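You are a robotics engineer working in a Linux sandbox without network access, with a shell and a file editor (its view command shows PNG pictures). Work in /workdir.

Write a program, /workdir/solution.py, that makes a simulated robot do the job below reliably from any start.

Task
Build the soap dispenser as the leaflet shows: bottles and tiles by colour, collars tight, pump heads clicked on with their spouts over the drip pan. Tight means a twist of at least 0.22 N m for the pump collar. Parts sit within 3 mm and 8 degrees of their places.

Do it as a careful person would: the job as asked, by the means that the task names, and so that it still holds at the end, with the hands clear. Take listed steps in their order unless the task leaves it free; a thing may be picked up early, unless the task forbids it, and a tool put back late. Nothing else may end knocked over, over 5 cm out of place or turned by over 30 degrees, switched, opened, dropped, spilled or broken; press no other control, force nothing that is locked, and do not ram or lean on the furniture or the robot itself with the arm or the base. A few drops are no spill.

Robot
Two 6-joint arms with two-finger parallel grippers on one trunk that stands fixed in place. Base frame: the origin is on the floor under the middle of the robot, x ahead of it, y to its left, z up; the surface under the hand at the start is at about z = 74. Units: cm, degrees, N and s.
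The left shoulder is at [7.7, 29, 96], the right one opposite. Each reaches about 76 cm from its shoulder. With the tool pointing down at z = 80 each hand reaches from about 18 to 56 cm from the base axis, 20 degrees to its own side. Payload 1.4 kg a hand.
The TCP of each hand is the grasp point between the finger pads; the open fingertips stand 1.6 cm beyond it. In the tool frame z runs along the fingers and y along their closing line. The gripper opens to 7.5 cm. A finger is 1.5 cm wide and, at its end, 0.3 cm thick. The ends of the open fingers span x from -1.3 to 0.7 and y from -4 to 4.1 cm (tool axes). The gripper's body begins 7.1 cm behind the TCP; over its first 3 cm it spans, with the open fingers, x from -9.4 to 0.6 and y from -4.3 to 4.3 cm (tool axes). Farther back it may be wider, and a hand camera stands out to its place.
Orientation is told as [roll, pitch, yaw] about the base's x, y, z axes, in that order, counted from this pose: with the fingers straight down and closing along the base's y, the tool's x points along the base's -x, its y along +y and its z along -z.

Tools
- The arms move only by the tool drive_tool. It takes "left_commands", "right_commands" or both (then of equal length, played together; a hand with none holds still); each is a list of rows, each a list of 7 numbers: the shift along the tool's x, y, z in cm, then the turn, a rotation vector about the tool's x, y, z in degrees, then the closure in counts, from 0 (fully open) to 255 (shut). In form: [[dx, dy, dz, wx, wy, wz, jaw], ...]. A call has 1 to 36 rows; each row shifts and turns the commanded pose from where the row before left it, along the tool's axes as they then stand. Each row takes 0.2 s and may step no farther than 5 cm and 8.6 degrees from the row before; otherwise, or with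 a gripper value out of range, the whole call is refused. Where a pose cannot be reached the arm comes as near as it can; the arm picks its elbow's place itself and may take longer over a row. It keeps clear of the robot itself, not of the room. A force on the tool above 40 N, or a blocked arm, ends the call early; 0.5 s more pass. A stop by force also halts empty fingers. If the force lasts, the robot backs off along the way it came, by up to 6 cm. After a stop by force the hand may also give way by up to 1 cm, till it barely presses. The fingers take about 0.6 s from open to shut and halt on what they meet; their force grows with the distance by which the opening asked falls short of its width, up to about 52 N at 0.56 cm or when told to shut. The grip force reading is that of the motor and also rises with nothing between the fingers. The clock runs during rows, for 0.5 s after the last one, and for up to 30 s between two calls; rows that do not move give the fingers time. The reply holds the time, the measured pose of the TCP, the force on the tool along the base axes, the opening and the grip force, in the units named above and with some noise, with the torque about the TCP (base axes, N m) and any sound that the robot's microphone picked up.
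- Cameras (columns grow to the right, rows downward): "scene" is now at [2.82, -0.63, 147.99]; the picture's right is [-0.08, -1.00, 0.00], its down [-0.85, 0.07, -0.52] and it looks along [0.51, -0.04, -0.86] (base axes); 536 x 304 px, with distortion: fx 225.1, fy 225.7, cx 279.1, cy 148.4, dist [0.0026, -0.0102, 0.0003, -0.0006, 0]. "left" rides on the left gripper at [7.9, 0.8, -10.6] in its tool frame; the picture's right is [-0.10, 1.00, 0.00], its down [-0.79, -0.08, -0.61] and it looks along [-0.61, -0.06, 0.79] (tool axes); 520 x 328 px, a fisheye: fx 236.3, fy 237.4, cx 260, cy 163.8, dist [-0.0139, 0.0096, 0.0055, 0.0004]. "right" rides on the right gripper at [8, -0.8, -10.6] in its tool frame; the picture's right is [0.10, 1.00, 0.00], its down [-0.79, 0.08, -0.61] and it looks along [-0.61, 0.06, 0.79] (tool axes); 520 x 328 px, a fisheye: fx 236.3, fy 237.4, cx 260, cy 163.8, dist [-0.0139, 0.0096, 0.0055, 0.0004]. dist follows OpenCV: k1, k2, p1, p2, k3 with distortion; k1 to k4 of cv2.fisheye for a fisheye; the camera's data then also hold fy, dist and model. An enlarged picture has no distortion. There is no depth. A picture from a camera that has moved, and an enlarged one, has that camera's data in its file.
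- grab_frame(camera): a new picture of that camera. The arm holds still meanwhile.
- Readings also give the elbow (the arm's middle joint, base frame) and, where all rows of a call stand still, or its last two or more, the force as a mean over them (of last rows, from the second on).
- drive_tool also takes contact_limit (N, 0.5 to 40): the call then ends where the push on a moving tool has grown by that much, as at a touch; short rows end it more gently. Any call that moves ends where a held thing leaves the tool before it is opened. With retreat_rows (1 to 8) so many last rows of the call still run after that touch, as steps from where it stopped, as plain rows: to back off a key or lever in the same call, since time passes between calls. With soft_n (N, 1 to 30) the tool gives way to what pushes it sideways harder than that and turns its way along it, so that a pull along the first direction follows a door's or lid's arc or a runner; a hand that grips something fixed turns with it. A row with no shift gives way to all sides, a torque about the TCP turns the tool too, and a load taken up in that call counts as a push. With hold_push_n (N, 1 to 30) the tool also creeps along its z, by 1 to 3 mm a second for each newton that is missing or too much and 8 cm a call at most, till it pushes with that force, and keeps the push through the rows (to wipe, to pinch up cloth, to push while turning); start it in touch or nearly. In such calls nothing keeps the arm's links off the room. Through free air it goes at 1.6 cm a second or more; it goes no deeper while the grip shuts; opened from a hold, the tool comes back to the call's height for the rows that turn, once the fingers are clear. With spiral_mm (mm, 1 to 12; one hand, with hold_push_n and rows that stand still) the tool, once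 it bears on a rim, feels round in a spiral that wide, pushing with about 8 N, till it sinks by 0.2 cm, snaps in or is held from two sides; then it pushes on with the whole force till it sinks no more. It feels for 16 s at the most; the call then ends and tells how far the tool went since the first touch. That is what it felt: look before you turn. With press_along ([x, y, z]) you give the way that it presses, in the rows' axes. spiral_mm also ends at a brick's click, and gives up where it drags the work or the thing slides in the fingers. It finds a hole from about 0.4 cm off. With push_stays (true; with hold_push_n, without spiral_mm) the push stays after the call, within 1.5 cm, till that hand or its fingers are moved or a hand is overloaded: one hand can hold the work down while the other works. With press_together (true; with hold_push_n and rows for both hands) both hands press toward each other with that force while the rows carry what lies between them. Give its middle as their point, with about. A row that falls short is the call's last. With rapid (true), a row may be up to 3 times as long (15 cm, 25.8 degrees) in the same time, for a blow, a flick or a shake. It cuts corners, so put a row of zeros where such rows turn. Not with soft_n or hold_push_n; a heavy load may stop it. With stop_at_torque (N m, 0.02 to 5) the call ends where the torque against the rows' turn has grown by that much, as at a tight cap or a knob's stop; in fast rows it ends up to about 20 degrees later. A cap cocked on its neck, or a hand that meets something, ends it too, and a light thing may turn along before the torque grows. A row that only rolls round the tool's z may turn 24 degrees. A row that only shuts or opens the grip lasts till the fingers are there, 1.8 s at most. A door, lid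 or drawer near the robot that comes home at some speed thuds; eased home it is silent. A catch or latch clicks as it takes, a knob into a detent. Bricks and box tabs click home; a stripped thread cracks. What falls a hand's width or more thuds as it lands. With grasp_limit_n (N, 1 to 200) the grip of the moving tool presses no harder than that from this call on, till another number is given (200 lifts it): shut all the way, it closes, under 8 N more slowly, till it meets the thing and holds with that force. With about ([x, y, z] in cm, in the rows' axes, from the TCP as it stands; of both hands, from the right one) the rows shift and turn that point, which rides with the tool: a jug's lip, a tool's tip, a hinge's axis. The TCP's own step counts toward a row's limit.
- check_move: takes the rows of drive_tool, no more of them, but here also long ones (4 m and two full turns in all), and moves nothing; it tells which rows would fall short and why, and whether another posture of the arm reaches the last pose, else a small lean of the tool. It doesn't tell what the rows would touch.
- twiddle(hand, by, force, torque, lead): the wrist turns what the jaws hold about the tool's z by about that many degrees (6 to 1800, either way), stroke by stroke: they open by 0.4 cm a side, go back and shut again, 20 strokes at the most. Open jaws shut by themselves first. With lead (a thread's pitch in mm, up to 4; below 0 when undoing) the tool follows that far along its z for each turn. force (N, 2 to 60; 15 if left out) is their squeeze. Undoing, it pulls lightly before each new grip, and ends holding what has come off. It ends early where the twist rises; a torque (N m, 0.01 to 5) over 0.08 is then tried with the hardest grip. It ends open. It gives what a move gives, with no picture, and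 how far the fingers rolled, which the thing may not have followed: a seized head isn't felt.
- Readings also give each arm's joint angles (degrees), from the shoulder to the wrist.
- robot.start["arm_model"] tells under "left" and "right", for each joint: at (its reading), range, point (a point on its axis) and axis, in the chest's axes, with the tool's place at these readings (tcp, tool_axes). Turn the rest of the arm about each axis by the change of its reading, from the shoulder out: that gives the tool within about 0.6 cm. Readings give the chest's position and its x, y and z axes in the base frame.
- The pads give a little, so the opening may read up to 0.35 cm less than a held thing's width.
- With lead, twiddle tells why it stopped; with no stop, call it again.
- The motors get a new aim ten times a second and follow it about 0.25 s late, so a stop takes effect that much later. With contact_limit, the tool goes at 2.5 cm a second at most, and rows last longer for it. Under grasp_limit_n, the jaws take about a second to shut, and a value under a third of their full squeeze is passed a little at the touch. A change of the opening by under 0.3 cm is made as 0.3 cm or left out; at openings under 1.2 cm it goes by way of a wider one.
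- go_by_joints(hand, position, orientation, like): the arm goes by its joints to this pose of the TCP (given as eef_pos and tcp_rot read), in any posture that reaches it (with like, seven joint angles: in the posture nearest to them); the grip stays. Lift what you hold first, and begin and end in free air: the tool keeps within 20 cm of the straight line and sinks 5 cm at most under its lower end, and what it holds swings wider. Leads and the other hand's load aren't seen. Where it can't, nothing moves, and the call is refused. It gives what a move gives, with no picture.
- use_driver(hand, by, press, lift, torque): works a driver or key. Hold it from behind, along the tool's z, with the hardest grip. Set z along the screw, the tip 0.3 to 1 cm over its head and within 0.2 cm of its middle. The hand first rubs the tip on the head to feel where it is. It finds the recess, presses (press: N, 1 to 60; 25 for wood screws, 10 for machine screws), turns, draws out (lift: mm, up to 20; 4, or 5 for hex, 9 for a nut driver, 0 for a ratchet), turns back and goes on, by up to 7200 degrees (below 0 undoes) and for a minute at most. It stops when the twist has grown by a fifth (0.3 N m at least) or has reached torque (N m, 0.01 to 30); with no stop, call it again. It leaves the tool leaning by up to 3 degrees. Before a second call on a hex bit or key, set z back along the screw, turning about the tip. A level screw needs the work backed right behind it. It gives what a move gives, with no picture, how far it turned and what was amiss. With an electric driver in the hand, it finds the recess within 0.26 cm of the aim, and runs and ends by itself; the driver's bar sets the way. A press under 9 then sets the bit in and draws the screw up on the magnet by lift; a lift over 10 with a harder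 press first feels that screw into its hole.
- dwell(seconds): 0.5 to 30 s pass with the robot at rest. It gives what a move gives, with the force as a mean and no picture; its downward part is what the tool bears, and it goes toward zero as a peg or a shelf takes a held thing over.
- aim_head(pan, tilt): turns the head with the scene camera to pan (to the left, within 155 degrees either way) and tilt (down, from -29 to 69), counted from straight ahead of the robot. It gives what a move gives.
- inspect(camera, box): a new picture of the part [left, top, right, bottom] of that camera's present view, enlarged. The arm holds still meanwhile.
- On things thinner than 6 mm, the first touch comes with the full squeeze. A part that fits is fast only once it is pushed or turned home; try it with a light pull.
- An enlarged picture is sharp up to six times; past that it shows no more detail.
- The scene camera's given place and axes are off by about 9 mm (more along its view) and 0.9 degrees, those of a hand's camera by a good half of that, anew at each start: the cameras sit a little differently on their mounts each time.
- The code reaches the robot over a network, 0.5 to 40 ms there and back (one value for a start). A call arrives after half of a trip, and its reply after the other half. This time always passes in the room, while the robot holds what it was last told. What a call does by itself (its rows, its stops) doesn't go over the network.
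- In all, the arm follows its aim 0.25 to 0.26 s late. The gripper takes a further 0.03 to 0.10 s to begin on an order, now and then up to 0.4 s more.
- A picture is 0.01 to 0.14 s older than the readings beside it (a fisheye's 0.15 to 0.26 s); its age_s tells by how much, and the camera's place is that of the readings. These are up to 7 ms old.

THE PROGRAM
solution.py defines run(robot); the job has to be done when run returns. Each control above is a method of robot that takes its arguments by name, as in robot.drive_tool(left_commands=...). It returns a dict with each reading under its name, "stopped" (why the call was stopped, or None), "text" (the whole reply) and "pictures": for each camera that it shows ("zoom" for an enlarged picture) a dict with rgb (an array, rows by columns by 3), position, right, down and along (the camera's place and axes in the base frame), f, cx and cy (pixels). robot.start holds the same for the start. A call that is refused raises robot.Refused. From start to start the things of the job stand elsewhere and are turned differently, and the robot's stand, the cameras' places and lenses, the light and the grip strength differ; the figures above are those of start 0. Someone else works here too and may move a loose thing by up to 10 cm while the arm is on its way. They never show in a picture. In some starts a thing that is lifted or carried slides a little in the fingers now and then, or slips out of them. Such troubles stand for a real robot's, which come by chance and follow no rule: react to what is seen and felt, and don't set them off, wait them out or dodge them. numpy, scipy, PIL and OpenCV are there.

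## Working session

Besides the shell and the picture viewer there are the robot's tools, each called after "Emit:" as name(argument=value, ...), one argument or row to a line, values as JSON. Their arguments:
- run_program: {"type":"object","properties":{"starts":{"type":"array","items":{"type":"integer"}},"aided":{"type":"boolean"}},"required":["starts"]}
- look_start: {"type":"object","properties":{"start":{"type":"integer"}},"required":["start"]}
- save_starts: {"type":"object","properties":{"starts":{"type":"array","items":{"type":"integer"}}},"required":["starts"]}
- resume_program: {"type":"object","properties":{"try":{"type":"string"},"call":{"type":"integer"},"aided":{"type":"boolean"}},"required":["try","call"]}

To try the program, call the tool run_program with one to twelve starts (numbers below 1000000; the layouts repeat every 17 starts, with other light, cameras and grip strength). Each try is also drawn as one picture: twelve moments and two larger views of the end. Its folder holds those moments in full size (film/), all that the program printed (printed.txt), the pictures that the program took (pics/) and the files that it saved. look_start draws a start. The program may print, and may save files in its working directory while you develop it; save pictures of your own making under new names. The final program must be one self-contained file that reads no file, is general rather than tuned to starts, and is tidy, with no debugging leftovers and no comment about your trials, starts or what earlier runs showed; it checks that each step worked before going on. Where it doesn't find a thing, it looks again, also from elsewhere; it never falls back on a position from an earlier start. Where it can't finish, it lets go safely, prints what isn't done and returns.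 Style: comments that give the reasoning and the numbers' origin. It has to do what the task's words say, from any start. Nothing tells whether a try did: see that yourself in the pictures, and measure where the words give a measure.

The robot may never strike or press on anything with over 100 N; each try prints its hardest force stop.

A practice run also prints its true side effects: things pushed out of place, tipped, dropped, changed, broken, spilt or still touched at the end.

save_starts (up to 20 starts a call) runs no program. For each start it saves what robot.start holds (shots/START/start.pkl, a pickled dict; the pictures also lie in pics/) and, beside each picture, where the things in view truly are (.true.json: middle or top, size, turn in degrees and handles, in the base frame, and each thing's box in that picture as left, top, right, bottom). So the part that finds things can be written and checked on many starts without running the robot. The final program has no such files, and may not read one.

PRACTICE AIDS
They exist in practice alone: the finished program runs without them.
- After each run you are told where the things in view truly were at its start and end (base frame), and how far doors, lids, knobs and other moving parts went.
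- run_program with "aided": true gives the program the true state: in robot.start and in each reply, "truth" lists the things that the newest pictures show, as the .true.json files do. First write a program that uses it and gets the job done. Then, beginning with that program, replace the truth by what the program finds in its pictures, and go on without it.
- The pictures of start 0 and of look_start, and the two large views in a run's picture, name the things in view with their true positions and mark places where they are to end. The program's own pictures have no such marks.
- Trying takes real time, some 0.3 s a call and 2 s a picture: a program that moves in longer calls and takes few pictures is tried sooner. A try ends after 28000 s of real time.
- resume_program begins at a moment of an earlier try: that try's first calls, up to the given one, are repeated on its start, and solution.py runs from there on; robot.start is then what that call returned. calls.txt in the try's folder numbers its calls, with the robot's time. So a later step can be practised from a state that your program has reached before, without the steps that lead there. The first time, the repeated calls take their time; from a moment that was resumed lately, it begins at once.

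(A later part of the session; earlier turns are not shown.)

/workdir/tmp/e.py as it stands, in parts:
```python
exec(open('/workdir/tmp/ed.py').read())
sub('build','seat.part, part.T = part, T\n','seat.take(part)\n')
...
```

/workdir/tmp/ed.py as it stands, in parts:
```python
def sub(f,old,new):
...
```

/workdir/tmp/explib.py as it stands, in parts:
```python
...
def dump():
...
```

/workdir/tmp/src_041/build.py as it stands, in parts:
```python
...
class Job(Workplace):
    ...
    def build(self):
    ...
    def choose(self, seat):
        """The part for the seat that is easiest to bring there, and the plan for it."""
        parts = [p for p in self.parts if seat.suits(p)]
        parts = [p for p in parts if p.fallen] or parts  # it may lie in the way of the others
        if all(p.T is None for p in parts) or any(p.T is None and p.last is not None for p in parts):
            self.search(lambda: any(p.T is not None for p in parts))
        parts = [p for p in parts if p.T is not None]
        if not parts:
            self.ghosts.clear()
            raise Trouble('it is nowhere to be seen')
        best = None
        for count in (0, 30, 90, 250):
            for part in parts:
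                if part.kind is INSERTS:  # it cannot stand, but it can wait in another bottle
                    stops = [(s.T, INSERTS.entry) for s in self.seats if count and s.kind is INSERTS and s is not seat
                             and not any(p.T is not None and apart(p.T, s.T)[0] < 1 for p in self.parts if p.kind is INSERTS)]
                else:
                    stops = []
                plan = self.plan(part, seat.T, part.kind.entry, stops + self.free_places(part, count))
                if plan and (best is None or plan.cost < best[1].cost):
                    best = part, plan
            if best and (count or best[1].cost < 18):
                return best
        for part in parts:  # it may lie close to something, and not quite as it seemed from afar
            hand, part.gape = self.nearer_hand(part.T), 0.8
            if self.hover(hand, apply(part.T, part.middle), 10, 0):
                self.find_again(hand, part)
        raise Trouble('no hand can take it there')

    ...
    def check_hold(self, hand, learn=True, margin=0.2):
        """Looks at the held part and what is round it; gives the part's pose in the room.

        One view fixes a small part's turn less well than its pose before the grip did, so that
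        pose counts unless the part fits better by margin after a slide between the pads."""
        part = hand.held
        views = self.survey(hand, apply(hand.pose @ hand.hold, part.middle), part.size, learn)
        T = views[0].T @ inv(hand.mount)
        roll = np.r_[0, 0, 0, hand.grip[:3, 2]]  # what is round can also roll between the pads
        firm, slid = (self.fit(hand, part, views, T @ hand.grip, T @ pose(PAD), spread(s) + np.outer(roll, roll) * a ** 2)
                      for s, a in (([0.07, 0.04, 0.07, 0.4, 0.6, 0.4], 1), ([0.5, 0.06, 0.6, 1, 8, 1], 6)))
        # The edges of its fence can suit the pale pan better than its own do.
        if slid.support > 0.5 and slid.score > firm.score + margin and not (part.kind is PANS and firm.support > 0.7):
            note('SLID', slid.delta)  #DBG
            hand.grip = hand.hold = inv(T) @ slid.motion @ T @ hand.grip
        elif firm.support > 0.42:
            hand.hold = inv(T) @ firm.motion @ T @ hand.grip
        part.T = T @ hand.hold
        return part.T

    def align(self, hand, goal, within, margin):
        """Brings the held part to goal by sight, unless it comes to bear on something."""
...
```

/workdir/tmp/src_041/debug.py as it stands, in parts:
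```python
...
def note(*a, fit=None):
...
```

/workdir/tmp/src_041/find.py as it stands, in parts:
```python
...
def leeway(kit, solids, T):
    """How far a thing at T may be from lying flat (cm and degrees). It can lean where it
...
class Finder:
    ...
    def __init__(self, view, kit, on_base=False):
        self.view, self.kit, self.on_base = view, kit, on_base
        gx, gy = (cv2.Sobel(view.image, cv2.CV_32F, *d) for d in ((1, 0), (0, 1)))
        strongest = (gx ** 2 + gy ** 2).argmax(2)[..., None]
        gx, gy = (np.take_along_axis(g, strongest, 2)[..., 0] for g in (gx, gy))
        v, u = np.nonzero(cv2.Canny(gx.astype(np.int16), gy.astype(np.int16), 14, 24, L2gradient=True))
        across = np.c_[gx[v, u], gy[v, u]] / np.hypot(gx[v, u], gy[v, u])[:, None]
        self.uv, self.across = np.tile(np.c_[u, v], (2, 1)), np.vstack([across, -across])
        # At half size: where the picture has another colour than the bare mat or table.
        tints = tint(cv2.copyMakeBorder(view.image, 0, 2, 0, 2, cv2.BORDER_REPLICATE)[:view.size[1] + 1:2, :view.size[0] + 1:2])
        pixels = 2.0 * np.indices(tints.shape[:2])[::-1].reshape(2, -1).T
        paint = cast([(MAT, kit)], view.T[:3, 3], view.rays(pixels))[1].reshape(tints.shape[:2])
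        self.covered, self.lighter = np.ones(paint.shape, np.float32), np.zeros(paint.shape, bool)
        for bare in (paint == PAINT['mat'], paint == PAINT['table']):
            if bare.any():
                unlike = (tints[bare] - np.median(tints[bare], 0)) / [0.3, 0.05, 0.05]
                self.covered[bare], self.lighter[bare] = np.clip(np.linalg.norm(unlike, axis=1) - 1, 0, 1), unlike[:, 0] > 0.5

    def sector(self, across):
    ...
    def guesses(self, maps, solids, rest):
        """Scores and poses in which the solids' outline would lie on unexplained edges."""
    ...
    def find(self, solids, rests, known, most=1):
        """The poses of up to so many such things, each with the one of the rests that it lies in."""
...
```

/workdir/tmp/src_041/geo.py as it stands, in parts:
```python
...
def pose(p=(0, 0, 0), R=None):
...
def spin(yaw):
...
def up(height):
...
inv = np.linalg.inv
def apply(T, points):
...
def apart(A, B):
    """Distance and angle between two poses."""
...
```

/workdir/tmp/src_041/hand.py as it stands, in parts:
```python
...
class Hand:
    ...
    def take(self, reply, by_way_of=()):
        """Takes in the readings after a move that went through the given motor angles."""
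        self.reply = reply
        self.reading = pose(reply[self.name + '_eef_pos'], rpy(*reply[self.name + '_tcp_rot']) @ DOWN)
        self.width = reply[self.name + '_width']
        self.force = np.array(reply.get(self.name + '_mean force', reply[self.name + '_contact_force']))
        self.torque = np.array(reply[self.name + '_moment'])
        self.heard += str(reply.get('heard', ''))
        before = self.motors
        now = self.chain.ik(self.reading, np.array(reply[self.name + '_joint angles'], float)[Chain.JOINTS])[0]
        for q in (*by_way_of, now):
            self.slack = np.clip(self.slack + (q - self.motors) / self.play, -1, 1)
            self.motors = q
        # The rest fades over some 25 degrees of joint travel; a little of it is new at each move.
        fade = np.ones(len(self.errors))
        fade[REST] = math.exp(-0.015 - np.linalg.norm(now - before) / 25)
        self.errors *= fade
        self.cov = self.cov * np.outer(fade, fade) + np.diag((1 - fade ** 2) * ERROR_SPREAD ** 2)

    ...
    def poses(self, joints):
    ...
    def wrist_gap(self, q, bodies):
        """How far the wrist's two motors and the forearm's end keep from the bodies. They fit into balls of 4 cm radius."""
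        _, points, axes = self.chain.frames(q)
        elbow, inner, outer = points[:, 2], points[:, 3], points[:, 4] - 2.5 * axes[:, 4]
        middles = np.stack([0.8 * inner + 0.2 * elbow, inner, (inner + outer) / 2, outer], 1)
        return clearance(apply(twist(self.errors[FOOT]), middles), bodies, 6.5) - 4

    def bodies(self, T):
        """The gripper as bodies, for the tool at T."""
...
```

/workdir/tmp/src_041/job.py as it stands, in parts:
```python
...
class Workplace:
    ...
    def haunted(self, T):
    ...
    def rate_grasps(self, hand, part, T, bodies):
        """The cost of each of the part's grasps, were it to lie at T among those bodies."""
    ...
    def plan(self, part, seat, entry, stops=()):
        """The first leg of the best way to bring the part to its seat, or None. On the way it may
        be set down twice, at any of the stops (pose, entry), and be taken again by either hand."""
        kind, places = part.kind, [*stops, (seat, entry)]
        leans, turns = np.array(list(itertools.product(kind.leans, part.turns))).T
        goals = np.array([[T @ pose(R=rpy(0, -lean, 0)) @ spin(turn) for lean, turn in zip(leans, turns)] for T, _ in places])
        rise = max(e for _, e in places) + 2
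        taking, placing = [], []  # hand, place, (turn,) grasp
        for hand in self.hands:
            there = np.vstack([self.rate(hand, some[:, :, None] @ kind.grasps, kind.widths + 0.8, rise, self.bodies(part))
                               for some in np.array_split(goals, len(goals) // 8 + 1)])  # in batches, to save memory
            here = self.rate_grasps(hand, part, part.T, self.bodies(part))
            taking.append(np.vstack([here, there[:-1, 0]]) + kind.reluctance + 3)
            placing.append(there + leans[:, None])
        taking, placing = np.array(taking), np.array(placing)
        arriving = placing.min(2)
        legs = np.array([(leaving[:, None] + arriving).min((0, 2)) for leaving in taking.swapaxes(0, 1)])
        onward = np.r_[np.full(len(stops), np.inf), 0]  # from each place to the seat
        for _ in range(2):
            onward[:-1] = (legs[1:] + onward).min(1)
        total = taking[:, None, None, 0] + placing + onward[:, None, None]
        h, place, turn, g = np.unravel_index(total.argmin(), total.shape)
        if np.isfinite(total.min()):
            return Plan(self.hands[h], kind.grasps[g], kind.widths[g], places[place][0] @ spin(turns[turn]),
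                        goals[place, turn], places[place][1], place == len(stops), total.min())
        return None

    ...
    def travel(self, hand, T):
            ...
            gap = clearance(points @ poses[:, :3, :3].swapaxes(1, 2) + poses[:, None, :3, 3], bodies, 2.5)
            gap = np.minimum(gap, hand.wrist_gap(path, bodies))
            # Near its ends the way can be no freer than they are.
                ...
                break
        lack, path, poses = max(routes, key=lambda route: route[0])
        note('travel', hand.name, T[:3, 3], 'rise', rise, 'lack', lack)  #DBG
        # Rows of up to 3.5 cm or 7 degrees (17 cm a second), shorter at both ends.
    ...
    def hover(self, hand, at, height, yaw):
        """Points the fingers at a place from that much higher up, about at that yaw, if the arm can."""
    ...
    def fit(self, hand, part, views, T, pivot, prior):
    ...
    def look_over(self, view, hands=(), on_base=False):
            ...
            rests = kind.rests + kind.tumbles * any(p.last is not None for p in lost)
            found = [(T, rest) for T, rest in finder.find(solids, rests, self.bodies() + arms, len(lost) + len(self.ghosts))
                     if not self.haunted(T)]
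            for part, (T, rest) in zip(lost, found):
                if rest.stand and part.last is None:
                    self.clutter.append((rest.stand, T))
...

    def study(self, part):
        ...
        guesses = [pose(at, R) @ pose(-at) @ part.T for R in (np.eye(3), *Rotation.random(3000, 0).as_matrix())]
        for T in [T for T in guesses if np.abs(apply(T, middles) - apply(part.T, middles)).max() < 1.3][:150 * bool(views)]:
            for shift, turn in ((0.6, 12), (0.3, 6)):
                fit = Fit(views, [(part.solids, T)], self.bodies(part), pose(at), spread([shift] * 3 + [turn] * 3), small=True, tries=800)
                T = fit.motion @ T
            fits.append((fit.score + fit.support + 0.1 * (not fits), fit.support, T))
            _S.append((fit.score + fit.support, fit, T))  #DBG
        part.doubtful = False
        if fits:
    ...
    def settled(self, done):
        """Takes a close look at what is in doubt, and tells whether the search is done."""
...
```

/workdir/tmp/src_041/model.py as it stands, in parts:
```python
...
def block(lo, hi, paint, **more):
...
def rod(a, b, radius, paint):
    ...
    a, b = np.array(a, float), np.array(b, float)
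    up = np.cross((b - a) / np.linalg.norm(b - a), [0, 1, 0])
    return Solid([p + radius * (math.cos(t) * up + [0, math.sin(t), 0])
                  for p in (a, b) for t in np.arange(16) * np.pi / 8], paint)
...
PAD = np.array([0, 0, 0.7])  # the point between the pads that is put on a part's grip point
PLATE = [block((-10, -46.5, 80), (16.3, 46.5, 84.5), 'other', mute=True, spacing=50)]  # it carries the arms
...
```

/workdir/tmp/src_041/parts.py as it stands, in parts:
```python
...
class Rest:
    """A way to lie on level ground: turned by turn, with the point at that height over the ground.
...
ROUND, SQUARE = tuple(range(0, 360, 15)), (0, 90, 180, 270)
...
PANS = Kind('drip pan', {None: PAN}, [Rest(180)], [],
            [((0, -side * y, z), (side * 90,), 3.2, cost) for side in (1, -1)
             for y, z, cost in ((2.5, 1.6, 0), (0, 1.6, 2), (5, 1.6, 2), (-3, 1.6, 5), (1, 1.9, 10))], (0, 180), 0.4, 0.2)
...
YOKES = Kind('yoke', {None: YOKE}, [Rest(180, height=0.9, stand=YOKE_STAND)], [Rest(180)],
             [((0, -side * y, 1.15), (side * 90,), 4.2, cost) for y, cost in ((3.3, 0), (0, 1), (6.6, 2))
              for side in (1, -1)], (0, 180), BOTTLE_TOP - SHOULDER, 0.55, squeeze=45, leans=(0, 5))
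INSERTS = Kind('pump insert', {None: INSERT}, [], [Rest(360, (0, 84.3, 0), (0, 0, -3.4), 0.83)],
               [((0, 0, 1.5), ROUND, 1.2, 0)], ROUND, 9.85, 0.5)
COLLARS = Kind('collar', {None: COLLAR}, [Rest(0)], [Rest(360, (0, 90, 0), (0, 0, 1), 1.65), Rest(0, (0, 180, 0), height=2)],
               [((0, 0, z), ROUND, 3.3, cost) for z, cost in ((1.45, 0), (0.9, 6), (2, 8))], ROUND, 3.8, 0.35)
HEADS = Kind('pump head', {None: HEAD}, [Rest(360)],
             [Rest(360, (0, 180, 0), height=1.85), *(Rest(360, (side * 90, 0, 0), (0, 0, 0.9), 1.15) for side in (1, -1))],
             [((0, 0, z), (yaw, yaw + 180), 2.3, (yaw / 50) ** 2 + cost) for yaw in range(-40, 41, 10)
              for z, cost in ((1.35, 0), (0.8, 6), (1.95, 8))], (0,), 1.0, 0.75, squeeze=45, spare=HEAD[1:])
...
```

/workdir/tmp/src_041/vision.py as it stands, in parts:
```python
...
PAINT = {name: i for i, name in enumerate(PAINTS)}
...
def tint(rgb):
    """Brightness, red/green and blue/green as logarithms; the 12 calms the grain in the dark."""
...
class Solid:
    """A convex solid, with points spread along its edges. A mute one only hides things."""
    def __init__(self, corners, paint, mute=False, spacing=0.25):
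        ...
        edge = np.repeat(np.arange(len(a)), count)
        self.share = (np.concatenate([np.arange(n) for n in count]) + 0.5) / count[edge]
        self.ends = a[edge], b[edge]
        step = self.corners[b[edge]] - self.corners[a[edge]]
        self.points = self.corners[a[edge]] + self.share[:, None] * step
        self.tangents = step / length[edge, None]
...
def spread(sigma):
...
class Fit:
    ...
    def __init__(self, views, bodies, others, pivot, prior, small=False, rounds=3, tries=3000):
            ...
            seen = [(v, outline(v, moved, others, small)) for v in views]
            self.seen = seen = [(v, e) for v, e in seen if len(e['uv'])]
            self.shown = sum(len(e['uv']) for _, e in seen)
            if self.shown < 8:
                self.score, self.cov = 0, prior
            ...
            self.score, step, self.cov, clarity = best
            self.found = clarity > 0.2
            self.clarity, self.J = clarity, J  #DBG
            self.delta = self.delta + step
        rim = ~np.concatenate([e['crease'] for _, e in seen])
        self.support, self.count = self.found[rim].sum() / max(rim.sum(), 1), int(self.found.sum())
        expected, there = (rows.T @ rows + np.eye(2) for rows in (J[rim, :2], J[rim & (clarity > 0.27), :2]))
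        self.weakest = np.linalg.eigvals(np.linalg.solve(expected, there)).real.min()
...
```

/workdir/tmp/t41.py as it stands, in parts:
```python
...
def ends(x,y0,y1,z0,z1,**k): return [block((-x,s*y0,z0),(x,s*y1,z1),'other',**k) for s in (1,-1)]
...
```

```bash
cd /workdir && cp solution.py tmp/before_tidy.py && cat > tmp/t1.py <<'E'
import sys; sys.path.insert(0,'/workdir/tmp')
from ed import sub
# --- wrapping only
sub('vision',"""np.clip((inside - 0.1) / 0.2, 0, 1) * np.clip((0.85 - outside) / 0.2, 0, 1)
""","""np.clip((inside - 0.1) / 0.2, 0, 1)
           * np.clip((0.85 - outside) / 0.2, 0, 1)
""")
sub('vision',"""    fold = np.clip((np.minimum(inside, outside) - 0.05) / 0.15, 0, 1) * np.clip((np.maximum(inside, outside) - 0.4) / 0.2, 0, 1)
""","""    fold = (np.clip((np.minimum(inside, outside) - 0.05) / 0.15, 0, 1)
            * np.clip((np.maximum(inside, outside) - 0.4) / 0.2, 0, 1))
""")
sub('model',"""'steel'), block((-1.59""","""'steel'),
       block((-1.59""")
sub('model',"""-5.9 if abs(y) < 2 else -5.0) for x in""","""-5.9 if abs(y) < 2 else -5.0)
                        for x in""")
sub('parts',"""-30, -15, 0, 10, 20, 28""","""-30, -15,
             0, 10, 20, 28""")
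sub('parts',"""(1, 1.9, 10))], (0, 180)""","""(1, 1.9, 10))],
            (0, 180)""")
sub('parts',"""SQUARE, 4.6, 4)], SQUARE""","""SQUARE, 4.6, 4)],
               SQUARE""")
sub('parts',"""[Rest(0)], [Rest(360, (0, 90, 0), (0, 0, 1)""","""[Rest(0)],
               [Rest(360, (0, 90, 0), (0, 0, 1)""")
sub('parts',"""height=1.85), *(Rest""","""height=1.85),
              *(Rest""")
sub('find',"""        like = (hues @ hue > depth * hue @ hue) & (hues @ hue > 0.7 * np.linalg.norm(hue) * np.linalg.norm(hues, axis=2))
""","""        like = ((hues @ hue > depth * hue @ hue)
                & (hues @ hue > 0.7 * np.linalg.norm(hue) * np.linalg.norm(hues, axis=2)))
""")
sub('find',"""np.ones((5, 5)))) for m in maps])""","""np.ones((5, 5))))
                         for m in maps])""")
sub('find',"""                    score += maps[self.sector(outward)[:, None], v, u].mean(0) * np.minimum(covered[j, i].mean(0) / 0.6, 1)
""","""                    score += (maps[self.sector(outward)[:, None], v, u].mean(0)
                              * np.minimum(covered[j, i].mean(0) / 0.6, 1))
""")
sub('find',"""        covered = self.covered * ~(self.lighter & (shown[0].paint == PAINT['dark']))  # the mat's white print is no spout
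""","""        # The mat's white print must not pass for a dark spout.
        covered = self.covered * ~(self.lighter & (shown[0].paint == PAINT['dark']))
""")
sub('find',"""pose(apply(T, middles[0])), spread(spreads)""","""pose(apply(T, middles[0])),
                          spread(spreads)""")
sub('hand',"""WRIST[2].points, apply(self.mount""","""WRIST[2].points,
                            apply(self.mount""")
sub('hand',"""        poses = [up(-drop - min(4 * share, 1) * (sink - drop)) @ axis @ spin(first + share * (angle - first)) @ inv(axis) @ T
                 for share in shares]""","""        poses = [up(-drop - min(4 * share, 1) * (sink - drop))
                 @ axis @ spin(first + share * (angle - first)) @ inv(axis) @ T for share in shares]""")
sub('job',"""max(part.draw + 2, 4), bodies + [""","""max(part.draw + 2, 4),
                         bodies + [""")
sub('job',"""zip(leans, turns)] for T, _ in places])""","""zip(leans, turns)]
                          for T, _ in places])""")
sub('job',"""            away = np.linalg.norm(poses[:, None, :2, 3] - ends[:, :2, 3], axis=2) + 0.1 * np.abs(path[:, None, 5] - path[[0, -1], 5])
""","""            away = (np.linalg.norm(poses[:, None, :2, 3] - ends[:, :2, 3], axis=2)
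                    + 0.1 * np.abs(path[:, None, 5] - path[[0, -1], 5]))
""")
sub('job',"""math.radians(tilt))) for more, tilt in choices])""","""math.radians(tilt)))
                          for more, tilt in choices])""")
sub('job',"""        cost += 10 * ((poses @ hand.mount)[:, 0, 3] < min(PLATE[0].box[-1, 0], 40 - at[0]))  # the plate hides what is near
""","""        # From over the robot's own plate, the camera cannot see what lies close to it.
        cost += 10 * ((poses @ hand.mount)[:, 0, 3] < min(PLATE[0].box[-1, 0], 40 - at[0]))
""")
sub('job',"""pose(at), spread([shift] * 3 + [turn] * 3), small=True""","""pose(at), spread([shift] * 3 + [turn] * 3),
                          small=True""")
sub('job',"""            if not self.settled(done) and any(p.T is None and p.fallen for p in self.parts) and self.hover(hand, at, 20, -20 * hand.side):
""","""            if (not self.settled(done) and any(p.T is None and p.fallen for p in self.parts)
                    and self.hover(hand, at, 20, -20 * hand.side)):
""")
sub('build',"""T @ pose(PAD), spread(s) + np.outer(roll, roll) * a ** 2)""","""T @ pose(PAD),
                               spread(s) + np.outer(roll, roll) * a ** 2)""")
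sub('build',"""if self.seats and not left else 'Not done: '""","""if self.seats and not left
              else 'Not done: '""")
E
python3 tmp/t1.py && cat > fin.sh <<'E'
#!/bin/sh
cd /workdir; cat src/geo.py src/vision.py src/model.py src/parts.py src/find.py src/hand.py src/job.py src/build.py | grep -v '#DBG' > solution.py
E
chmod +x fin.sh && ./fin.sh && python3 -c "
import ast
print(ast.dump(ast.parse(open('solution.py').read()))==ast.dump(ast.parse(open('tmp/before_tidy.py').read())))"
cat > tmp/t2.py <<'E'
import sys; sys.path.insert(0,'/workdir/tmp')
from ed import sub
sub('vision',"        self.ends = a[edge], b[edge]\n","")
sub('vision',"self.share = (np","share = (np")
sub('vision',"self.share[:, None]","share[:, None]")
sub('vision',"            self.seen = seen = [(v, e) for v, e in seen if len(e['uv'])]\n","            seen = [(v, e) for v, e in seen if len(e['uv'])]\n            self.seen = seen  #DBG\n")
sub('vision',"""            self.found = clarity > 0.2
""","""            self.found = clarity > 0.2  #DBG
""")
sub('vision',"""        rim = ~np.concatenate([e['crease'] for _, e in seen])
        self.support, self.count = self.found[rim].sum() / max(rim.sum(), 1), int(self.found.sum())
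""","""        rim, found = ~np.concatenate([e['crease'] for _, e in seen]), clarity > 0.2
        self.support, self.count = found[rim].sum() / max(rim.sum(), 1), int(found.sum())
""")
sub('hand',"        self.reply = reply\n","        self.reply = reply  #DBG\n")
sub('model',"""    up = np.cross((b - a) / np.linalg.norm(b - a), [0, 1, 0])
    return Solid([p + radius * (math.cos(t) * up +""","""    across = np.cross((b - a) / np.linalg.norm(b - a), [0, 1, 0])
    return Solid([p + radius * (math.cos(t) * across +""")
sub('find',"""        tints = tint(cv2.copyMakeBorder(view.image, 0, 2, 0, 2, cv2.BORDER_REPLICATE)[:view.size[1] + 1:2, :view.size[0] + 1:2])
""","""        padded = cv2.copyMakeBorder(view.image, 0, 2, 0, 2, cv2.BORDER_REPLICATE)
        tints = tint(padded[:view.size[1] + 1:2, :view.size[0] + 1:2])
""")
sub('find',"""                self.covered[bare], self.lighter[bare] = np.clip(np.linalg.norm(unlike, axis=1) - 1, 0, 1), unlike[:, 0] > 0.5
""","""                self.covered[bare] = np.clip(np.linalg.norm(unlike, axis=1) - 1, 0, 1)
                self.lighter[bare] = unlike[:, 0] > 0.5
""")
sub('hand','''"""How far the wrist's two motors and the forearm's end keep from the bodies. They fit into balls of 4 cm radius."""''',
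 '''"""How far the wrist's two motors and the forearm's end, as balls of 4 cm radius, keep from the bodies."""''')
sub('job',"""        rise = max(e for _, e in places) + 2
""","""        rise, others = max(e for _, e in places) + 2, self.bodies(part)
""")
sub('job',"""kind.widths + 0.8, rise, self.bodies(part))""","""kind.widths + 0.8, rise, others)""")
sub('job',"""here = self.rate_grasps(hand, part, part.T, self.bodies(part))""","""here = self.rate_grasps(hand, part, part.T, others)""")
sub('job',"""            found = [(T, rest) for T, rest in finder.find(solids, rests, self.bodies() + arms, len(lost) + len(self.ghosts))
                     if not self.haunted(T)]
            for part, (T, rest) in zip(lost, found):
""","""            found = finder.find(solids, rests, self.bodies() + arms, len(lost) + len(self.ghosts))
            for part, (T, rest) in zip(lost, [(T, rest) for T, rest in found if not self.haunted(T)]):
""")
sub('job',"""                part.T = T
                part.doubtful = (part.fallen and not rest.stand and kind not in (PANS, YOKES) or
                                 kind in (COLLARS, HEADS) and (part.last is not None or leeway(self.kit, solids, T)[1] > 1))
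""","""                # From afar, only the long parts show how they have fallen, and the small ones hide a lean.
                tumbled = part.fallen and not rest.stand and kind not in (PANS, YOKES)
                may_lean = part.last is not None or leeway(self.kit, solids, T)[1] > 1
                part.T, part.doubtful = T, tumbled or may_lean and kind in (COLLARS, HEADS)
""")
sub('job',"""        for T in [T for T in guesses if np.abs(apply(T, middles) - apply(part.T, middles)).max() < 1.3][:150 * bool(views)]:
""","""        guesses = [T for T in guesses if np.abs(apply(T, middles) - apply(part.T, middles)).max() < 1.3]
        for T in guesses[:150] if views else ():
""")
sub('job',"""            fits.append((fit.score + fit.support + 0.1 * (not fits), fit.support, T))
""","""            # The first guess is the pose as it was found; another has to fit clearly better.
            fits.append((fit.score + fit.support + (0 if fits else 0.1), fit.support, T))
""")
sub('build',"""                if part.kind is INSERTS:  # it cannot stand, but it can wait in another bottle
                    stops = [(s.T, INSERTS.entry) for s in self.seats if count and s.kind is INSERTS and s is not seat
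                             and not any(p.T is not None and apart(p.T, s.T)[0] < 1 for p in self.parts if p.kind is INSERTS)]
                else:
                    stops = []
""","""                stops = []
                if part.kind is INSERTS and count:  # it cannot stand, but it can wait in another bottle
                    inserts = [p.T for p in self.parts if p.kind is INSERTS and p.T is not None]
                    stops = [(s.T, INSERTS.entry) for s in self.seats if s.kind is INSERTS and s is not seat
                             and all(apart(T, s.T)[0] >= 1 for T in inserts)]
""")
sub('job',"""        lack, path, poses = max(routes, key=lambda route: route[0])
        note('travel', hand.name, T[:3, 3], 'rise', rise, 'lack', lack)  #DBG""","""        _, path, poses = max(routes, key=lambda route: route[0])
        note('travel', hand.name, T[:3, 3], 'rise', rise, 'lack', _)  #DBG""")
E
python3 tmp/t2.py && ./fin.sh && python3 -m py_compile solution.py && awk 'length>120' solution.py; python3 tmp/names.py solution.py | grep -v 'unused local'; grep -n 'share\b' src/debug.py tmp/load.py | head; grep -n '\.ends\|\.share' src/*.py; grep -n -i 'start \|trial\|tries\|layout\|open(' solution.py | head -30; python3 -c "import solution"
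```

```text
True
unused globals {'run', 'SECTIONS'}
attrs never read []
423:    def __init__(self, views, bodies, others, pivot, prior, small=False, rounds=3, tries=3000):
441:            starts = self.search(J, marks, prior, tries) if n == 0 else [np.zeros(6)]
456:    def search(self, J, marks, prior, tries):
465:        pool = np.vstack([np.zeros(6), rng.standard_normal((tries, 6)) @ root.T])
477:            pool = np.repeat(best, tries // 80, axis=0)
989:        start = robot.start
1144:        start = self.poses(self.aimed)
1163:        start = self.poses(self.aimed)
1164:        first, drop = yaw_of(start @ inv(T)), (T - start)[2, 3]
1532:                          small=True, tries=800)
2030:        hand, T, end, start = self.strokes(seat)
2058:            turned += start - angle
2059:            above = max(0.0, above - THREAD_PITCH * (start - angle) / 360)
```

Emit:
run_program(
  starts=[314,307,318,319,320,316,317,313,308,322],
)

```text
start 314: the program ran to its end; ended at 1187 s after 763 calls; force stops 0; side effects: none; picture: runs/042_start314/film.png
truly, at the start (base frame, cm): green refill bottle middle [49.4, 20.4, 80.2], turned -103.0 degrees; green name tile middle [42.5, 7.4, 76.4], turned -90.0 degrees; pump insert middle [55.5, -30.5, 82.1], turned -90.0 degrees; pink refill bottle middle [50.5, 8.5, 80.2], turned 116.0 degrees; pink name tile middle [42.5, 23.0, 76.4], turned -90.0 degrees; pump insert middle [55.5, -36.0, 82.1], turned -90.0 degrees; orange refill bottle middle [64.0, 26.3, 79.7], turned 129.0 degrees; orange name tile middle [42.5, 15.2, 76.4], turned -90.0 degrees; pump insert middle [55.5, -41.5, 82.1], turned -90.0 degrees; black yoke middle [38.0, -10.0, 76.2], turned -90.0 degrees; steel drip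 pan middle [33.3, 19.7, 75.6], turned 66.0 degrees; pump collar middle [46.3, -26.8, 75.9], turned 125.0 degrees; pump head middle [30.3, -26.7, 75.8], turned -9.0 degrees; pump collar middle [44.9, -34.9, 75.9], turned 77.0 degrees; pump head middle [35.9, -36.0, 75.8], turned -90.0 degrees; pump collar middle [39.6, -48.1, 75.9], turned -98.0 degrees
truly, at the end (base frame, cm): green refill bottle middle [52.6, -3.3, 81.8], turned -90.0 degrees; green name tile middle [48.8, -3.4, 78.0], turned -90.0 degrees; pump insert middle [52.6, -3.3, 83.7], turned -22.0 degrees; pink refill bottle middle [52.6, -10.0, 81.8], turned 90.0 degrees; pink name tile middle [48.8, -10.0, 78.0], turned -91.0 degrees; pump insert middle [52.6, -10.0, 83.7], turned -31.0 degrees; orange refill bottle middle [52.6, -16.6, 81.8], turned 89.0 degrees; orange name tile middle [48.8, -16.6, 78.0], turned -90.0 degrees; pump insert middle [52.6, -16.6, 83.7], turned -62.0 degrees; black yoke middle [52.6, -10.0, 84.9], turned 90.0 degrees; steel drip pan middle [45.5, -10.0, 77.2], turned -90.0 degrees; pump collar middle [52.6, -16.6, 86.6], turned -174.0 degrees; pump head middle [50.5, -16.6, 90.1], turned -90.0 degrees; pump collar middle [52.6, -10.0, 86.6], turned 82.0 degrees; pump head middle [50.4, -10.0, 90.1], turned -90.0 degrees; pump collar middle [52.6, -3.3, 86.6], turned -157.0 degrees
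The dispenser is built.

start 307: the program ran to its end; ended at 1255 s after 816 calls; force stops 0; side effects: none; picture: runs/042_start307/film.png
truly, at the start (base frame, cm): green refill bottle middle [54.0, 20.2, 80.2], turned -90.0 degrees; green name tile middle [42.5, 12.4, 76.4], turned -90.0 degrees; pump insert middle [55.5, -25.5, 82.1], turned -90.0 degrees; pink refill bottle middle [54.0, 12.4, 80.2], turned -90.0 degrees; pink name tile middle [42.5, 28.0, 76.4], turned -90.0 degrees; pump insert middle [55.5, -31.0, 82.1], turned -90.0 degrees; orange refill bottle middle [68.6, 22.6, 76.3], turned 90.0 degrees; orange name tile middle [42.5, 20.2, 76.4], turned -90.0 degrees; pump insert middle [55.5, -36.5, 82.1], turned -90.0 degrees; black yoke middle [38.0, -5.0, 76.2], turned -90.0 degrees; steel drip pan middle [34.0, 20.0, 75.6], turned -90.0 degrees; pump collar middle [50.7, -21.1, 75.9], turned -148.0 degrees; pump head middle [34.1, -23.4, 75.8], turned -113.0 degrees; pump collar middle [50.5, -37.3, 75.9], turned -4.0 degrees; pump head middle [40.0, -36.2, 75.8], turned 139.0 degrees; pump collar middle [50.0, -43.3, 75.9], turned 50.0 degrees
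truly, at the end (base frame, cm): green refill bottle middle [52.6, 1.5, 81.8], turned 0.0 degrees; green name tile middle [48.8, 1.6, 78.0], turned -90.0 degrees; pump insert middle [52.6, 1.6, 83.7], turned -93.0 degrees; pink refill bottle middle [52.6, -5.0, 81.8], turned 0.0 degrees; pink name tile middle [48.8, -5.0, 78.0], turned -90.0 degrees; pump insert middle [52.6, -5.0, 83.7], turned -91.0 degrees; orange refill bottle middle [52.6, -11.6, 81.8], turned 89.0 degrees; orange name tile middle [48.8, -11.6, 78.0], turned -91.0 degrees; pump insert middle [52.5, -11.6, 83.7], turned -92.0 degrees; black yoke middle [52.7, -5.1, 84.9], turned -90.0 degrees; steel drip pan middle [45.5, -5.1, 77.2], turned -90.0 degrees; pump collar middle [52.6, -11.6, 86.6], turned -160.0 degrees; pump head middle [50.4, 1.6, 90.4], turned -91.0 degrees; pump collar middle [52.6, -5.0, 86.6], turned 13.0 degrees; pump head middle [50.5, -5.0, 90.1], turned -90.0 degrees; pump collar middle [52.6, 1.5, 86.6], turned 52.0 degrees
pink pump head: the pump head is not where it was
The dispenser is built.

start 318: the program ran to its end; ended at 1209 s after 785 calls; force stops 0; side effects: none; picture: runs/042_start318/film.png
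truly, at the start (base frame, cm): green refill bottle middle [44.0, 15.2, 80.2], turned -90.0 degrees; green name tile middle [32.5, 7.4, 76.4], turned -90.0 degrees; pump insert middle [45.5, -30.5, 82.1], turned -90.0 degrees; pink refill bottle middle [39.0, 8.3, 80.2], turned -5.0 degrees; pink name tile middle [32.5, 23.0, 76.4], turned -90.0 degrees; pump insert middle [45.5, -36.0, 82.1], turned -90.0 degrees; orange refill bottle middle [56.5, 15.0, 76.3], turned 74.0 degrees; orange name tile middle [32.5, 15.2, 76.4], turned -90.0 degrees; pump insert middle [45.5, -41.5, 82.1], turned -90.0 degrees; black yoke middle [28.0, -10.0, 76.2], turned -90.0 degrees; steel drip pan middle [24.0, 15.0, 75.6], turned -90.0 degrees; pump collar middle [35.8, -27.8, 75.9], turned -102.0 degrees; pump head middle [25.9, -29.0, 75.8], turned -90.0 degrees; pump collar middle [33.5, -37.9, 75.9], turned 57.0 degrees; pump head middle [27.1, -37.4, 75.8], turned 169.0 degrees; pump collar middle [29.5, -44.3, 75.9], turned -114.0 degrees
truly, at the end (base frame, cm): green refill bottle middle [42.6, -3.4, 81.8], turned -90.0 degrees; green name tile middle [38.8, -3.4, 78.0], turned -90.0 degrees; pump insert middle [42.6, -3.3, 83.7], turned -104.0 degrees; pink refill bottle middle [42.5, -10.0, 81.8], turned -1.0 degrees; pink name tile middle [38.7, -10.0, 78.0], turned -90.0 degrees; pump insert middle [42.5, -10.0, 83.7], turned -86.0 degrees; orange refill bottle middle [42.5, -16.6, 81.8], turned 89.0 degrees; orange name tile middle [38.8, -16.6, 78.0], turned -90.0 degrees; pump insert middle [42.6, -16.6, 83.7], turned -85.0 degrees; black yoke middle [42.6, -10.0, 84.9], turned -90.0 degrees; steel drip pan middle [35.4, -10.1, 77.2], turned -90.0 degrees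; pump collar middle [42.5, -16.6, 86.6], turned -128.0 degrees; pump head middle [40.4, -10.0, 90.2], turned -90.0 degrees; pump collar middle [42.6, -3.4, 86.6], turned 4.0 degrees; pump head middle [40.9, -3.6, 91.5], turned -93.0 degrees; pump collar middle [42.5, -10.0, 86.6], turned 69.0 degrees
orange bottle: something holds the arm up
The dispenser is built.

start 319: the program ran to its end; ended at 1284 s after 831 calls; force stops 0; side effects: none; picture: runs/042_start319/film.png
truly, at the start (base frame, cm): green refill bottle middle [68.8, 27.9, 79.7], turned 37.0 degrees; green name tile middle [47.5, 17.4, 76.4], turned -90.0 degrees; pump insert middle [60.5, -20.5, 82.1], turned -90.0 degrees; pink refill bottle middle [59.0, 17.4, 80.2], turned -90.0 degrees; pink name tile middle [47.5, 33.0, 76.4], turned -90.0 degrees; pump insert middle [60.5, -26.0, 82.1], turned -90.0 degrees; orange refill bottle middle [55.1, 32.4, 80.2], turned -18.0 degrees; orange name tile middle [47.5, 25.2, 76.4], turned -90.0 degrees; pump insert middle [60.5, -31.5, 82.1], turned -90.0 degrees; black yoke middle [43.0, 0.0, 76.2], turned -90.0 degrees; steel drip pan middle [39.0, 25.0, 75.6], turned -90.0 degrees; pump collar middle [48.4, -18.6, 75.9], turned 12.0 degrees; pump head middle [35.1, -13.2, 75.8], turned -77.0 degrees; pump collar middle [53.0, -24.4, 75.9], turned -123.0 degrees; pump head middle [34.2, -25.6, 75.8], turned 127.0 degrees; pump collar middle [54.3, -34.4, 75.9], turned 103.0 degrees
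truly, at the end (base frame, cm): green refill bottle middle [57.6, 6.6, 81.8], turned 0.0 degrees; green name tile middle [53.8, 6.6, 78.0], turned -90.0 degrees; pump insert middle [57.5, -6.5, 83.7], turned -57.0 degrees; pink refill bottle middle [57.6, 0.0, 81.8], turned -90.0 degrees; pink name tile middle [53.7, 0.1, 78.0], turned -90.0 degrees; pump insert middle [57.5, 6.6, 83.7], turned -13.0 degrees; orange refill bottle middle [57.6, -6.5, 81.8], turned 0.0 degrees; orange name tile middle [53.8, -6.6, 78.0], turned -90.0 degrees; pump insert middle [57.5, 0.0, 83.7], turned -15.0 degrees; black yoke middle [57.6, 0.1, 84.9], turned -91.0 degrees; steel drip pan middle [50.5, -0.1, 77.2], turned -90.0 degrees; pump collar middle [57.6, 6.6, 86.6], turned -1.0 degrees; pump head middle [55.4, 6.6, 90.1], turned -90.0 degrees; pump collar middle [57.6, 0.0, 86.6], turned -45.0 degrees; pump head middle [55.4, 0.0, 90.1], turned -90.0 degrees; pump collar middle [57.6, -6.5, 86.6], turned 85.0 degrees
The dispenser is built.

start 320: the program ran to its end; ended at 1235 s after 785 calls; force stops 0; side effects: none; picture: runs/042_start320/film.png
truly, at the start (base frame, cm): green refill bottle middle [66.8, 32.0, 76.3], turned -152.0 degrees; green name tile middle [42.5, 17.4, 76.4], turned -90.0 degrees; pump insert middle [55.5, -20.5, 82.1], turned -90.0 degrees; pink refill bottle middle [54.0, 17.4, 80.2], turned -90.0 degrees; pink name tile middle [42.5, 33.0, 76.4], turned -90.0 degrees; pump insert middle [55.5, -26.0, 82.1], turned -90.0 degrees; orange refill bottle middle [51.4, 36.1, 80.2], turned 165.0 degrees; orange name tile middle [42.5, 25.2, 76.4], turned -90.0 degrees; pump insert middle [55.5, -31.5, 82.1],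 turned -90.0 degrees; black yoke middle [38.0, 0.0, 76.2], turned -90.0 degrees; steel drip pan middle [34.5, 21.8, 75.6], turned 74.0 degrees; pump collar middle [43.1, -16.6, 75.9], turned 25.0 degrees; pump head middle [34.6, -19.3, 75.8], turned 80.0 degrees; pump collar middle [44.0, -27.5, 75.9], turned -120.0 degrees; pump head middle [28.1, -27.3, 75.8], turned -86.0 degrees; pump collar middle [49.0, -33.2, 75.9], turned -168.0 degrees
truly, at the end (base frame, cm): green refill bottle middle [52.6, 6.5, 81.8], turned -90.0 degrees; green name tile middle [48.8, 6.6, 78.0], turned -90.0 degrees; pump insert middle [52.7, 6.5, 83.7], turned -90.0 degrees; pink refill bottle middle [52.6, 0.1, 81.8], turned -90.0 degrees; pink name tile middle [48.8, 0.0, 78.0], turned -90.0 degrees; pump insert middle [52.6, 0.0, 83.7], turned -105.0 degrees; orange refill bottle middle [52.6, -6.6, 81.8], turned 90.0 degrees; orange name tile middle [48.8, -6.5, 78.0], turned -90.0 degrees; pump insert middle [52.6, -6.6, 83.7], turned -85.0 degrees; black yoke middle [52.6, -0.1, 84.9], turned -90.0 degrees; steel drip pan middle [45.4, 0.1, 77.2], turned -90.0 degrees; pump collar middle [52.6, 6.5, 86.6], turned 14.0 degrees; pump head middle [50.5, 0.1, 90.1], turned -90.0 degrees; pump collar middle [52.6, 0.1, 86.6], turned -71.0 degrees; pump head middle [50.6, 6.5, 90.1], turned -90.0 degrees; pump collar middle [52.6, -6.6, 86.6], turned -148.0 degrees
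The dispenser is built.

start 316: the program ran to its end; ended at 1118 s after 698 calls; force stops 0; side effects: none; picture: runs/042_start316/film.png
truly, at the start (base frame, cm): green refill bottle middle [48.9, 16.4, 80.2], turned -94.0 degrees; green name tile middle [32.5, 7.4, 76.4], turned -90.0 degrees; pump insert middle [45.5, -30.5, 82.1], turned -90.0 degrees; pink refill bottle middle [38.3, 8.3, 80.2], turned -66.0 degrees; pink name tile middle [32.5, 23.0, 76.4], turned -90.0 degrees; pump insert middle [45.5, -36.0, 82.1], turned -90.0 degrees; orange refill bottle middle [42.3, 24.5, 80.2], turned 86.0 degrees; orange name tile middle [32.5, 15.2, 76.4], turned -90.0 degrees; pump insert middle [45.5, -41.5, 82.1], turned -90.0 degrees; black yoke middle [28.0, -10.0, 76.2], turned -90.0 degrees; steel drip pan middle [23.1, 20.0, 75.6], turned -85.0 degrees; pump collar middle [36.0, -29.0, 75.9], turned -90.0 degrees; pump head middle [30.7, -27.2, 75.8], turned -171.0 degrees; pump collar middle [36.4, -34.3, 75.9], turned -19.0 degrees; pump head middle [21.5, -39.3, 75.8], turned -88.0 degrees; pump collar middle [34.6, -41.7, 75.9], turned -155.0 degrees
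truly, at the end (base frame, cm): green refill bottle middle [42.5, -3.4, 81.8], turned -91.0 degrees; green name tile middle [38.7, -3.4, 78.0], turned -90.0 degrees; pump insert middle [42.5, -16.6, 83.7], turned -63.0 degrees; pink refill bottle middle [42.5, -10.0, 81.8], turned -91.0 degrees; pink name tile middle [38.7, -10.0, 78.0], turned -90.0 degrees; pump insert middle [42.5, -3.4, 83.7], turned -8.0 degrees; orange refill bottle middle [42.5, -16.6, 81.8], turned 89.0 degrees; orange name tile middle [38.7, -16.6, 78.0], turned -91.0 degrees; pump insert middle [42.6, -10.0, 83.7], turned -22.0 degrees; black yoke middle [42.6, -10.1, 84.9], turned -91.0 degrees; steel drip pan middle [35.4, -10.1, 77.2], turned -90.0 degrees; pump collar middle [42.5, -16.6, 86.6], turned -56.0 degrees; pump head middle [40.5, -10.1, 90.1], turned -90.0 degrees; pump collar middle [42.5, -3.4, 86.6], turned -76.0 degrees; pump head middle [40.3, -16.6, 90.2], turned -90.0 degrees; pump collar middle [42.5, -10.0, 86.6], turned 42.0 degrees
The dispenser is built.

start 317: the program ran to its end; ended at 1282 s after 866 calls; force stops 0; side effects: none; picture: runs/042_start317/film.png
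truly, at the start (base frame, cm): green refill bottle middle [43.3, 18.1, 80.2], turned 11.0 degrees; green name tile middle [32.5, 7.4, 76.4], turned -90.0 degrees; pump insert middle [45.5, -30.5, 82.1], turned -90.0 degrees; pink refill bottle middle [44.0, 7.4, 80.2], turned -90.0 degrees; pink name tile middle [32.5, 23.0, 76.4], turned -90.0 degrees; pump insert middle [45.5, -36.0, 82.1], turned -90.0 degrees; orange refill bottle middle [39.4, 28.8, 80.2], turned 155.0 degrees; orange name tile middle [32.5, 15.2, 76.4], turned -90.0 degrees; pump insert middle [45.5, -41.5, 82.1], turned -90.0 degrees; black yoke middle [28.0, -10.0, 76.2], turned -90.0 degrees; steel drip pan middle [22.6, 16.5, 75.6], turned -134.0 degrees; pump collar middle [36.0, -29.0, 75.9], turned -90.0 degrees; pump head middle [23.4, -30.5, 75.8], turned 76.0 degrees; pump collar middle [37.5, -34.7, 75.9], turned -2.0 degrees; pump head middle [18.6, -40.8, 75.8], turned -92.0 degrees; pump collar middle [36.3, -47.2, 75.9], turned -27.0 degrees
truly, at the end (base frame, cm): green refill bottle middle [42.5, -3.5, 81.8], turned 90.0 degrees; green name tile middle [38.7, -3.3, 78.0], turned -90.0 degrees; pump insert middle [42.5, -10.0, 83.7], turned -44.0 degrees; pink refill bottle middle [42.5, -10.0, 81.8], turned -91.0 degrees; pink name tile middle [38.7, -9.9, 78.0], turned -90.0 degrees; pump insert middle [42.5, -16.6, 83.7], turned -60.0 degrees; orange refill bottle middle [42.5, -16.6, 81.8], turned -1.0 degrees; orange name tile middle [38.7, -16.6, 78.0], turned -90.0 degrees; pump insert middle [42.5, -3.5, 83.7], turned -16.0 degrees; black yoke middle [42.6, -10.1, 84.9], turned -90.0 degrees; steel drip pan middle [35.4, -9.9, 77.2], turned 90.0 degrees; pump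 collar middle [42.5, -10.0, 86.6], turned -65.0 degrees; pump head middle [40.4, -3.5, 90.2], turned -91.0 degrees; pump collar middle [42.5, -3.5, 86.6], turned -163.0 degrees; pump head middle [40.4, -10.0, 90.1], turned -90.0 degrees; pump collar middle [42.5, -16.6, 86.6], turned 108.0 degrees
drip pan: the drip pan slipped out of the fingers
drip pan: a pose is out of reach
drip pan: something holds the arm up
The dispenser is built.

start 313: the program ran to its end; ended at 1165 s after 671 calls; force stops 0; side effects: none; picture: runs/042_start313/film.png
truly, at the start (base frame, cm): green refill bottle middle [59.0, 20.2, 80.2], turned -90.0 degrees; green name tile middle [47.5, 12.4, 76.4], turned -90.0 degrees; pump insert middle [60.5, -25.5, 82.1], turned -90.0 degrees; pink refill bottle middle [59.0, 12.4, 80.2], turned -90.0 degrees; pink name tile middle [47.5, 28.0, 76.4], turned -90.0 degrees; pump insert middle [60.5, -31.0, 82.1], turned -90.0 degrees; orange refill bottle middle [55.1, 32.5, 80.2], turned 66.0 degrees; orange name tile middle [47.5, 20.2, 76.4], turned -90.0 degrees; pump insert middle [60.5, -36.5, 82.1], turned -90.0 degrees; black yoke middle [43.0, -5.0, 76.2], turned -90.0 degrees; steel drip pan middle [44.1, 19.1, 75.6], turned 90.0 degrees; pump collar middle [51.0, -24.0, 75.9], turned -90.0 degrees; pump head middle [40.9, -24.0, 75.8], turned -90.0 degrees; pump collar middle [51.0, -31.0, 75.9], turned -90.0 degrees; pump head middle [37.6, -30.3, 75.8], turned 157.0 degrees; pump collar middle [54.3, -43.5, 75.9], turned 171.0 degrees
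truly, at the end (base frame, cm): green refill bottle middle [57.5, 1.6, 81.8], turned -91.0 degrees; green name tile middle [53.8, 1.6, 78.0], turned -90.0 degrees; pump insert middle [57.7, -11.6, 83.7], turned -59.0 degrees; pink refill bottle middle [57.5, -5.0, 81.8], turned -91.0 degrees; pink name tile middle [53.7, -4.9, 78.0], turned -90.0 degrees; pump insert middle [57.5, -5.0, 83.7], turned -28.0 degrees; orange refill bottle middle [57.6, -11.6, 81.8], turned 90.0 degrees; orange name tile middle [53.8, -11.6, 78.0], turned -90.0 degrees; pump insert middle [57.6, 1.6, 83.7], turned -18.0 degrees; black yoke middle [57.5, -5.1, 84.9], turned -90.0 degrees; steel drip pan middle [50.5, -5.1, 77.2], turned 90.0 degrees; pump collar middle [59.4, -25.8, 75.9], turned -83.0 degrees; pump head middle [40.9, -24.0, 75.8], turned -90.0 degrees; pump collar middle [57.5, -5.0, 86.6], turned -16.0 degrees; pump head middle [37.6, -30.3, 75.8], turned 157.0 degrees; pump collar middle [57.5, 1.6, 86.6], turned -131.0 degrees
green tile: it does not sit right
pink collar: the collar is not where it was
orange collar: no hand can take it there
orange collar: no hand can take it there
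orange collar: no hand can take it there
orange collar: no hand can take it there
orange collar: no hand can take it there
Not done: orange collar, green pump head, pink pump head, orange pump head

start 308: the program ran to its end; ended at 1113 s after 741 calls; force stops 0; side effects: none; picture: runs/042_start308/film.png
truly, at the start (base frame, cm): green refill bottle middle [52.0, 28.8, 80.2], turned -80.0 degrees; green name tile middle [37.5, 17.4, 76.4], turned -90.0 degrees; pump insert middle [50.5, -20.5, 82.1], turned -90.0 degrees; pink refill bottle middle [50.1, 16.1, 80.2], turned -141.0 degrees; pink name tile middle [37.5, 33.0, 76.4], turned -90.0 degrees; pump insert middle [50.5, -26.0, 82.1], turned -90.0 degrees; orange refill bottle middle [51.5, 36.3, 80.2], turned 43.0 degrees; orange name tile middle [37.5, 25.2, 76.4], turned -90.0 degrees; pump insert middle [50.5, -31.5, 82.1], turned -90.0 degrees; black yoke middle [33.0, 0.0, 76.2], turned -90.0 degrees; steel drip pan middle [26.6, 19.3, 75.6], turned 98.0 degrees; pump collar middle [45.3, -20.3, 75.9], turned -92.0 degrees; pump head middle [25.8, -12.3, 75.8], turned -84.0 degrees; pump collar middle [38.8, -29.0, 75.9], turned -101.0 degrees; pump head middle [31.5, -24.2, 75.8], turned -105.0 degrees; pump collar middle [37.4, -36.9, 75.9], turned 75.0 degrees
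truly, at the end (base frame, cm): green refill bottle middle [47.6, 6.5, 81.8], turned 0.0 degrees; green name tile middle [43.8, 6.6, 78.0], turned -90.0 degrees; pump insert middle [47.6, 6.5, 83.7], turned -95.0 degrees; pink refill bottle middle [47.6, 0.0, 81.8], turned 180.0 degrees; pink name tile middle [43.8, 0.1, 78.0], turned -90.0 degrees; pump insert middle [47.6, 0.0, 83.7], turned -96.0 degrees; orange refill bottle middle [47.6, -6.7, 81.8], turned 90.0 degrees; orange name tile middle [43.7, -6.5, 78.0], turned -90.0 degrees; pump insert middle [47.5, -6.7, 83.7], turned -96.0 degrees; black yoke middle [47.6, -0.1, 84.9], turned -90.0 degrees; steel drip pan middle [40.5, 0.1, 77.2], turned 90.0 degrees; pump collar middle [47.6, -6.7, 86.6], turned -102.0 degrees; pump head middle [45.4, 0.0, 90.1], turned -90.0 degrees; pump collar middle [47.6, 6.5, 86.6], turned -59.0 degrees; pump head middle [45.5, 6.5, 90.1], turned -90.0 degrees; pump collar middle [47.6, 0.0, 86.6], turned 122.0 degrees
The dispenser is built.

start 322: the program ran to its end; ended at 1312 s after 883 calls; force stops 0; side effects: none; picture: runs/042_start322/film.png
truly, at the start (base frame, cm): green refill bottle middle [69.3, 29.4, 79.3], turned 90.0 degrees; green name tile middle [47.5, 22.4, 76.4], turned -90.0 degrees; pump insert middle [60.5, -15.5, 82.1], turned -90.0 degrees; pink refill bottle middle [53.2, 21.9, 80.2], turned 115.0 degrees; pink name tile middle [47.5, 38.0, 76.4], turned -90.0 degrees; pump insert middle [60.5, -21.0, 82.1], turned -90.0 degrees; orange refill bottle middle [58.3, 42.9, 80.2], turned -119.0 degrees; orange name tile middle [47.5, 30.2, 76.4], turned -90.0 degrees; pump insert middle [60.5, -26.5, 82.1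], turned -90.0 degrees; black yoke middle [43.0, 5.0, 76.2], turned -90.0 degrees; steel drip pan middle [39.6, 35.6, 75.6], turned -113.0 degrees; pump collar middle [50.2, -10.2, 75.9], turned -54.0 degrees; pump head middle [39.3, -9.9, 75.8], turned 91.0 degrees; pump collar middle [51.0, -21.0, 75.9], turned -90.0 degrees; pump head middle [40.9, -21.0, 75.8], turned -90.0 degrees; pump collar middle [48.6, -30.8, 75.9], turned 147.0 degrees
truly, at the end (base frame, cm): green refill bottle middle [57.7, 11.6, 81.8], turned 90.0 degrees; green name tile middle [53.8, 11.6, 78.0], turned -90.0 degrees; pump insert middle [57.7, 5.0, 83.7], turned -137.0 degrees; pink refill bottle middle [57.7, 4.9, 81.8], turned 180.0 degrees; pink name tile middle [53.8, 5.0, 78.0], turned -90.0 degrees; pump insert middle [57.7, -1.6, 83.7], turned -73.0 degrees; orange refill bottle middle [57.7, -1.6, 81.8], turned -90.0 degrees; orange name tile middle [53.8, -1.6, 78.0], turned -91.0 degrees; pump insert middle [57.7, 11.6, 83.7], turned -115.0 degrees; black yoke middle [57.6, 5.1, 84.9], turned -90.0 degrees; steel drip pan middle [50.5, 5.1, 77.2], turned 90.0 degrees; pump collar middle [57.7, 11.6, 86.6], turned -69.0 degrees; pump head middle [55.6, -1.6, 90.3], turned -90.0 degrees; pump collar middle [57.7, -1.6, 86.6], turned -72.0 degrees; pump head middle [55.6, 11.6, 90.1], turned -90.0 degrees; pump collar middle [57.7, 4.9, 86.6], turned -178.0 degrees
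The dispenser is built.
```

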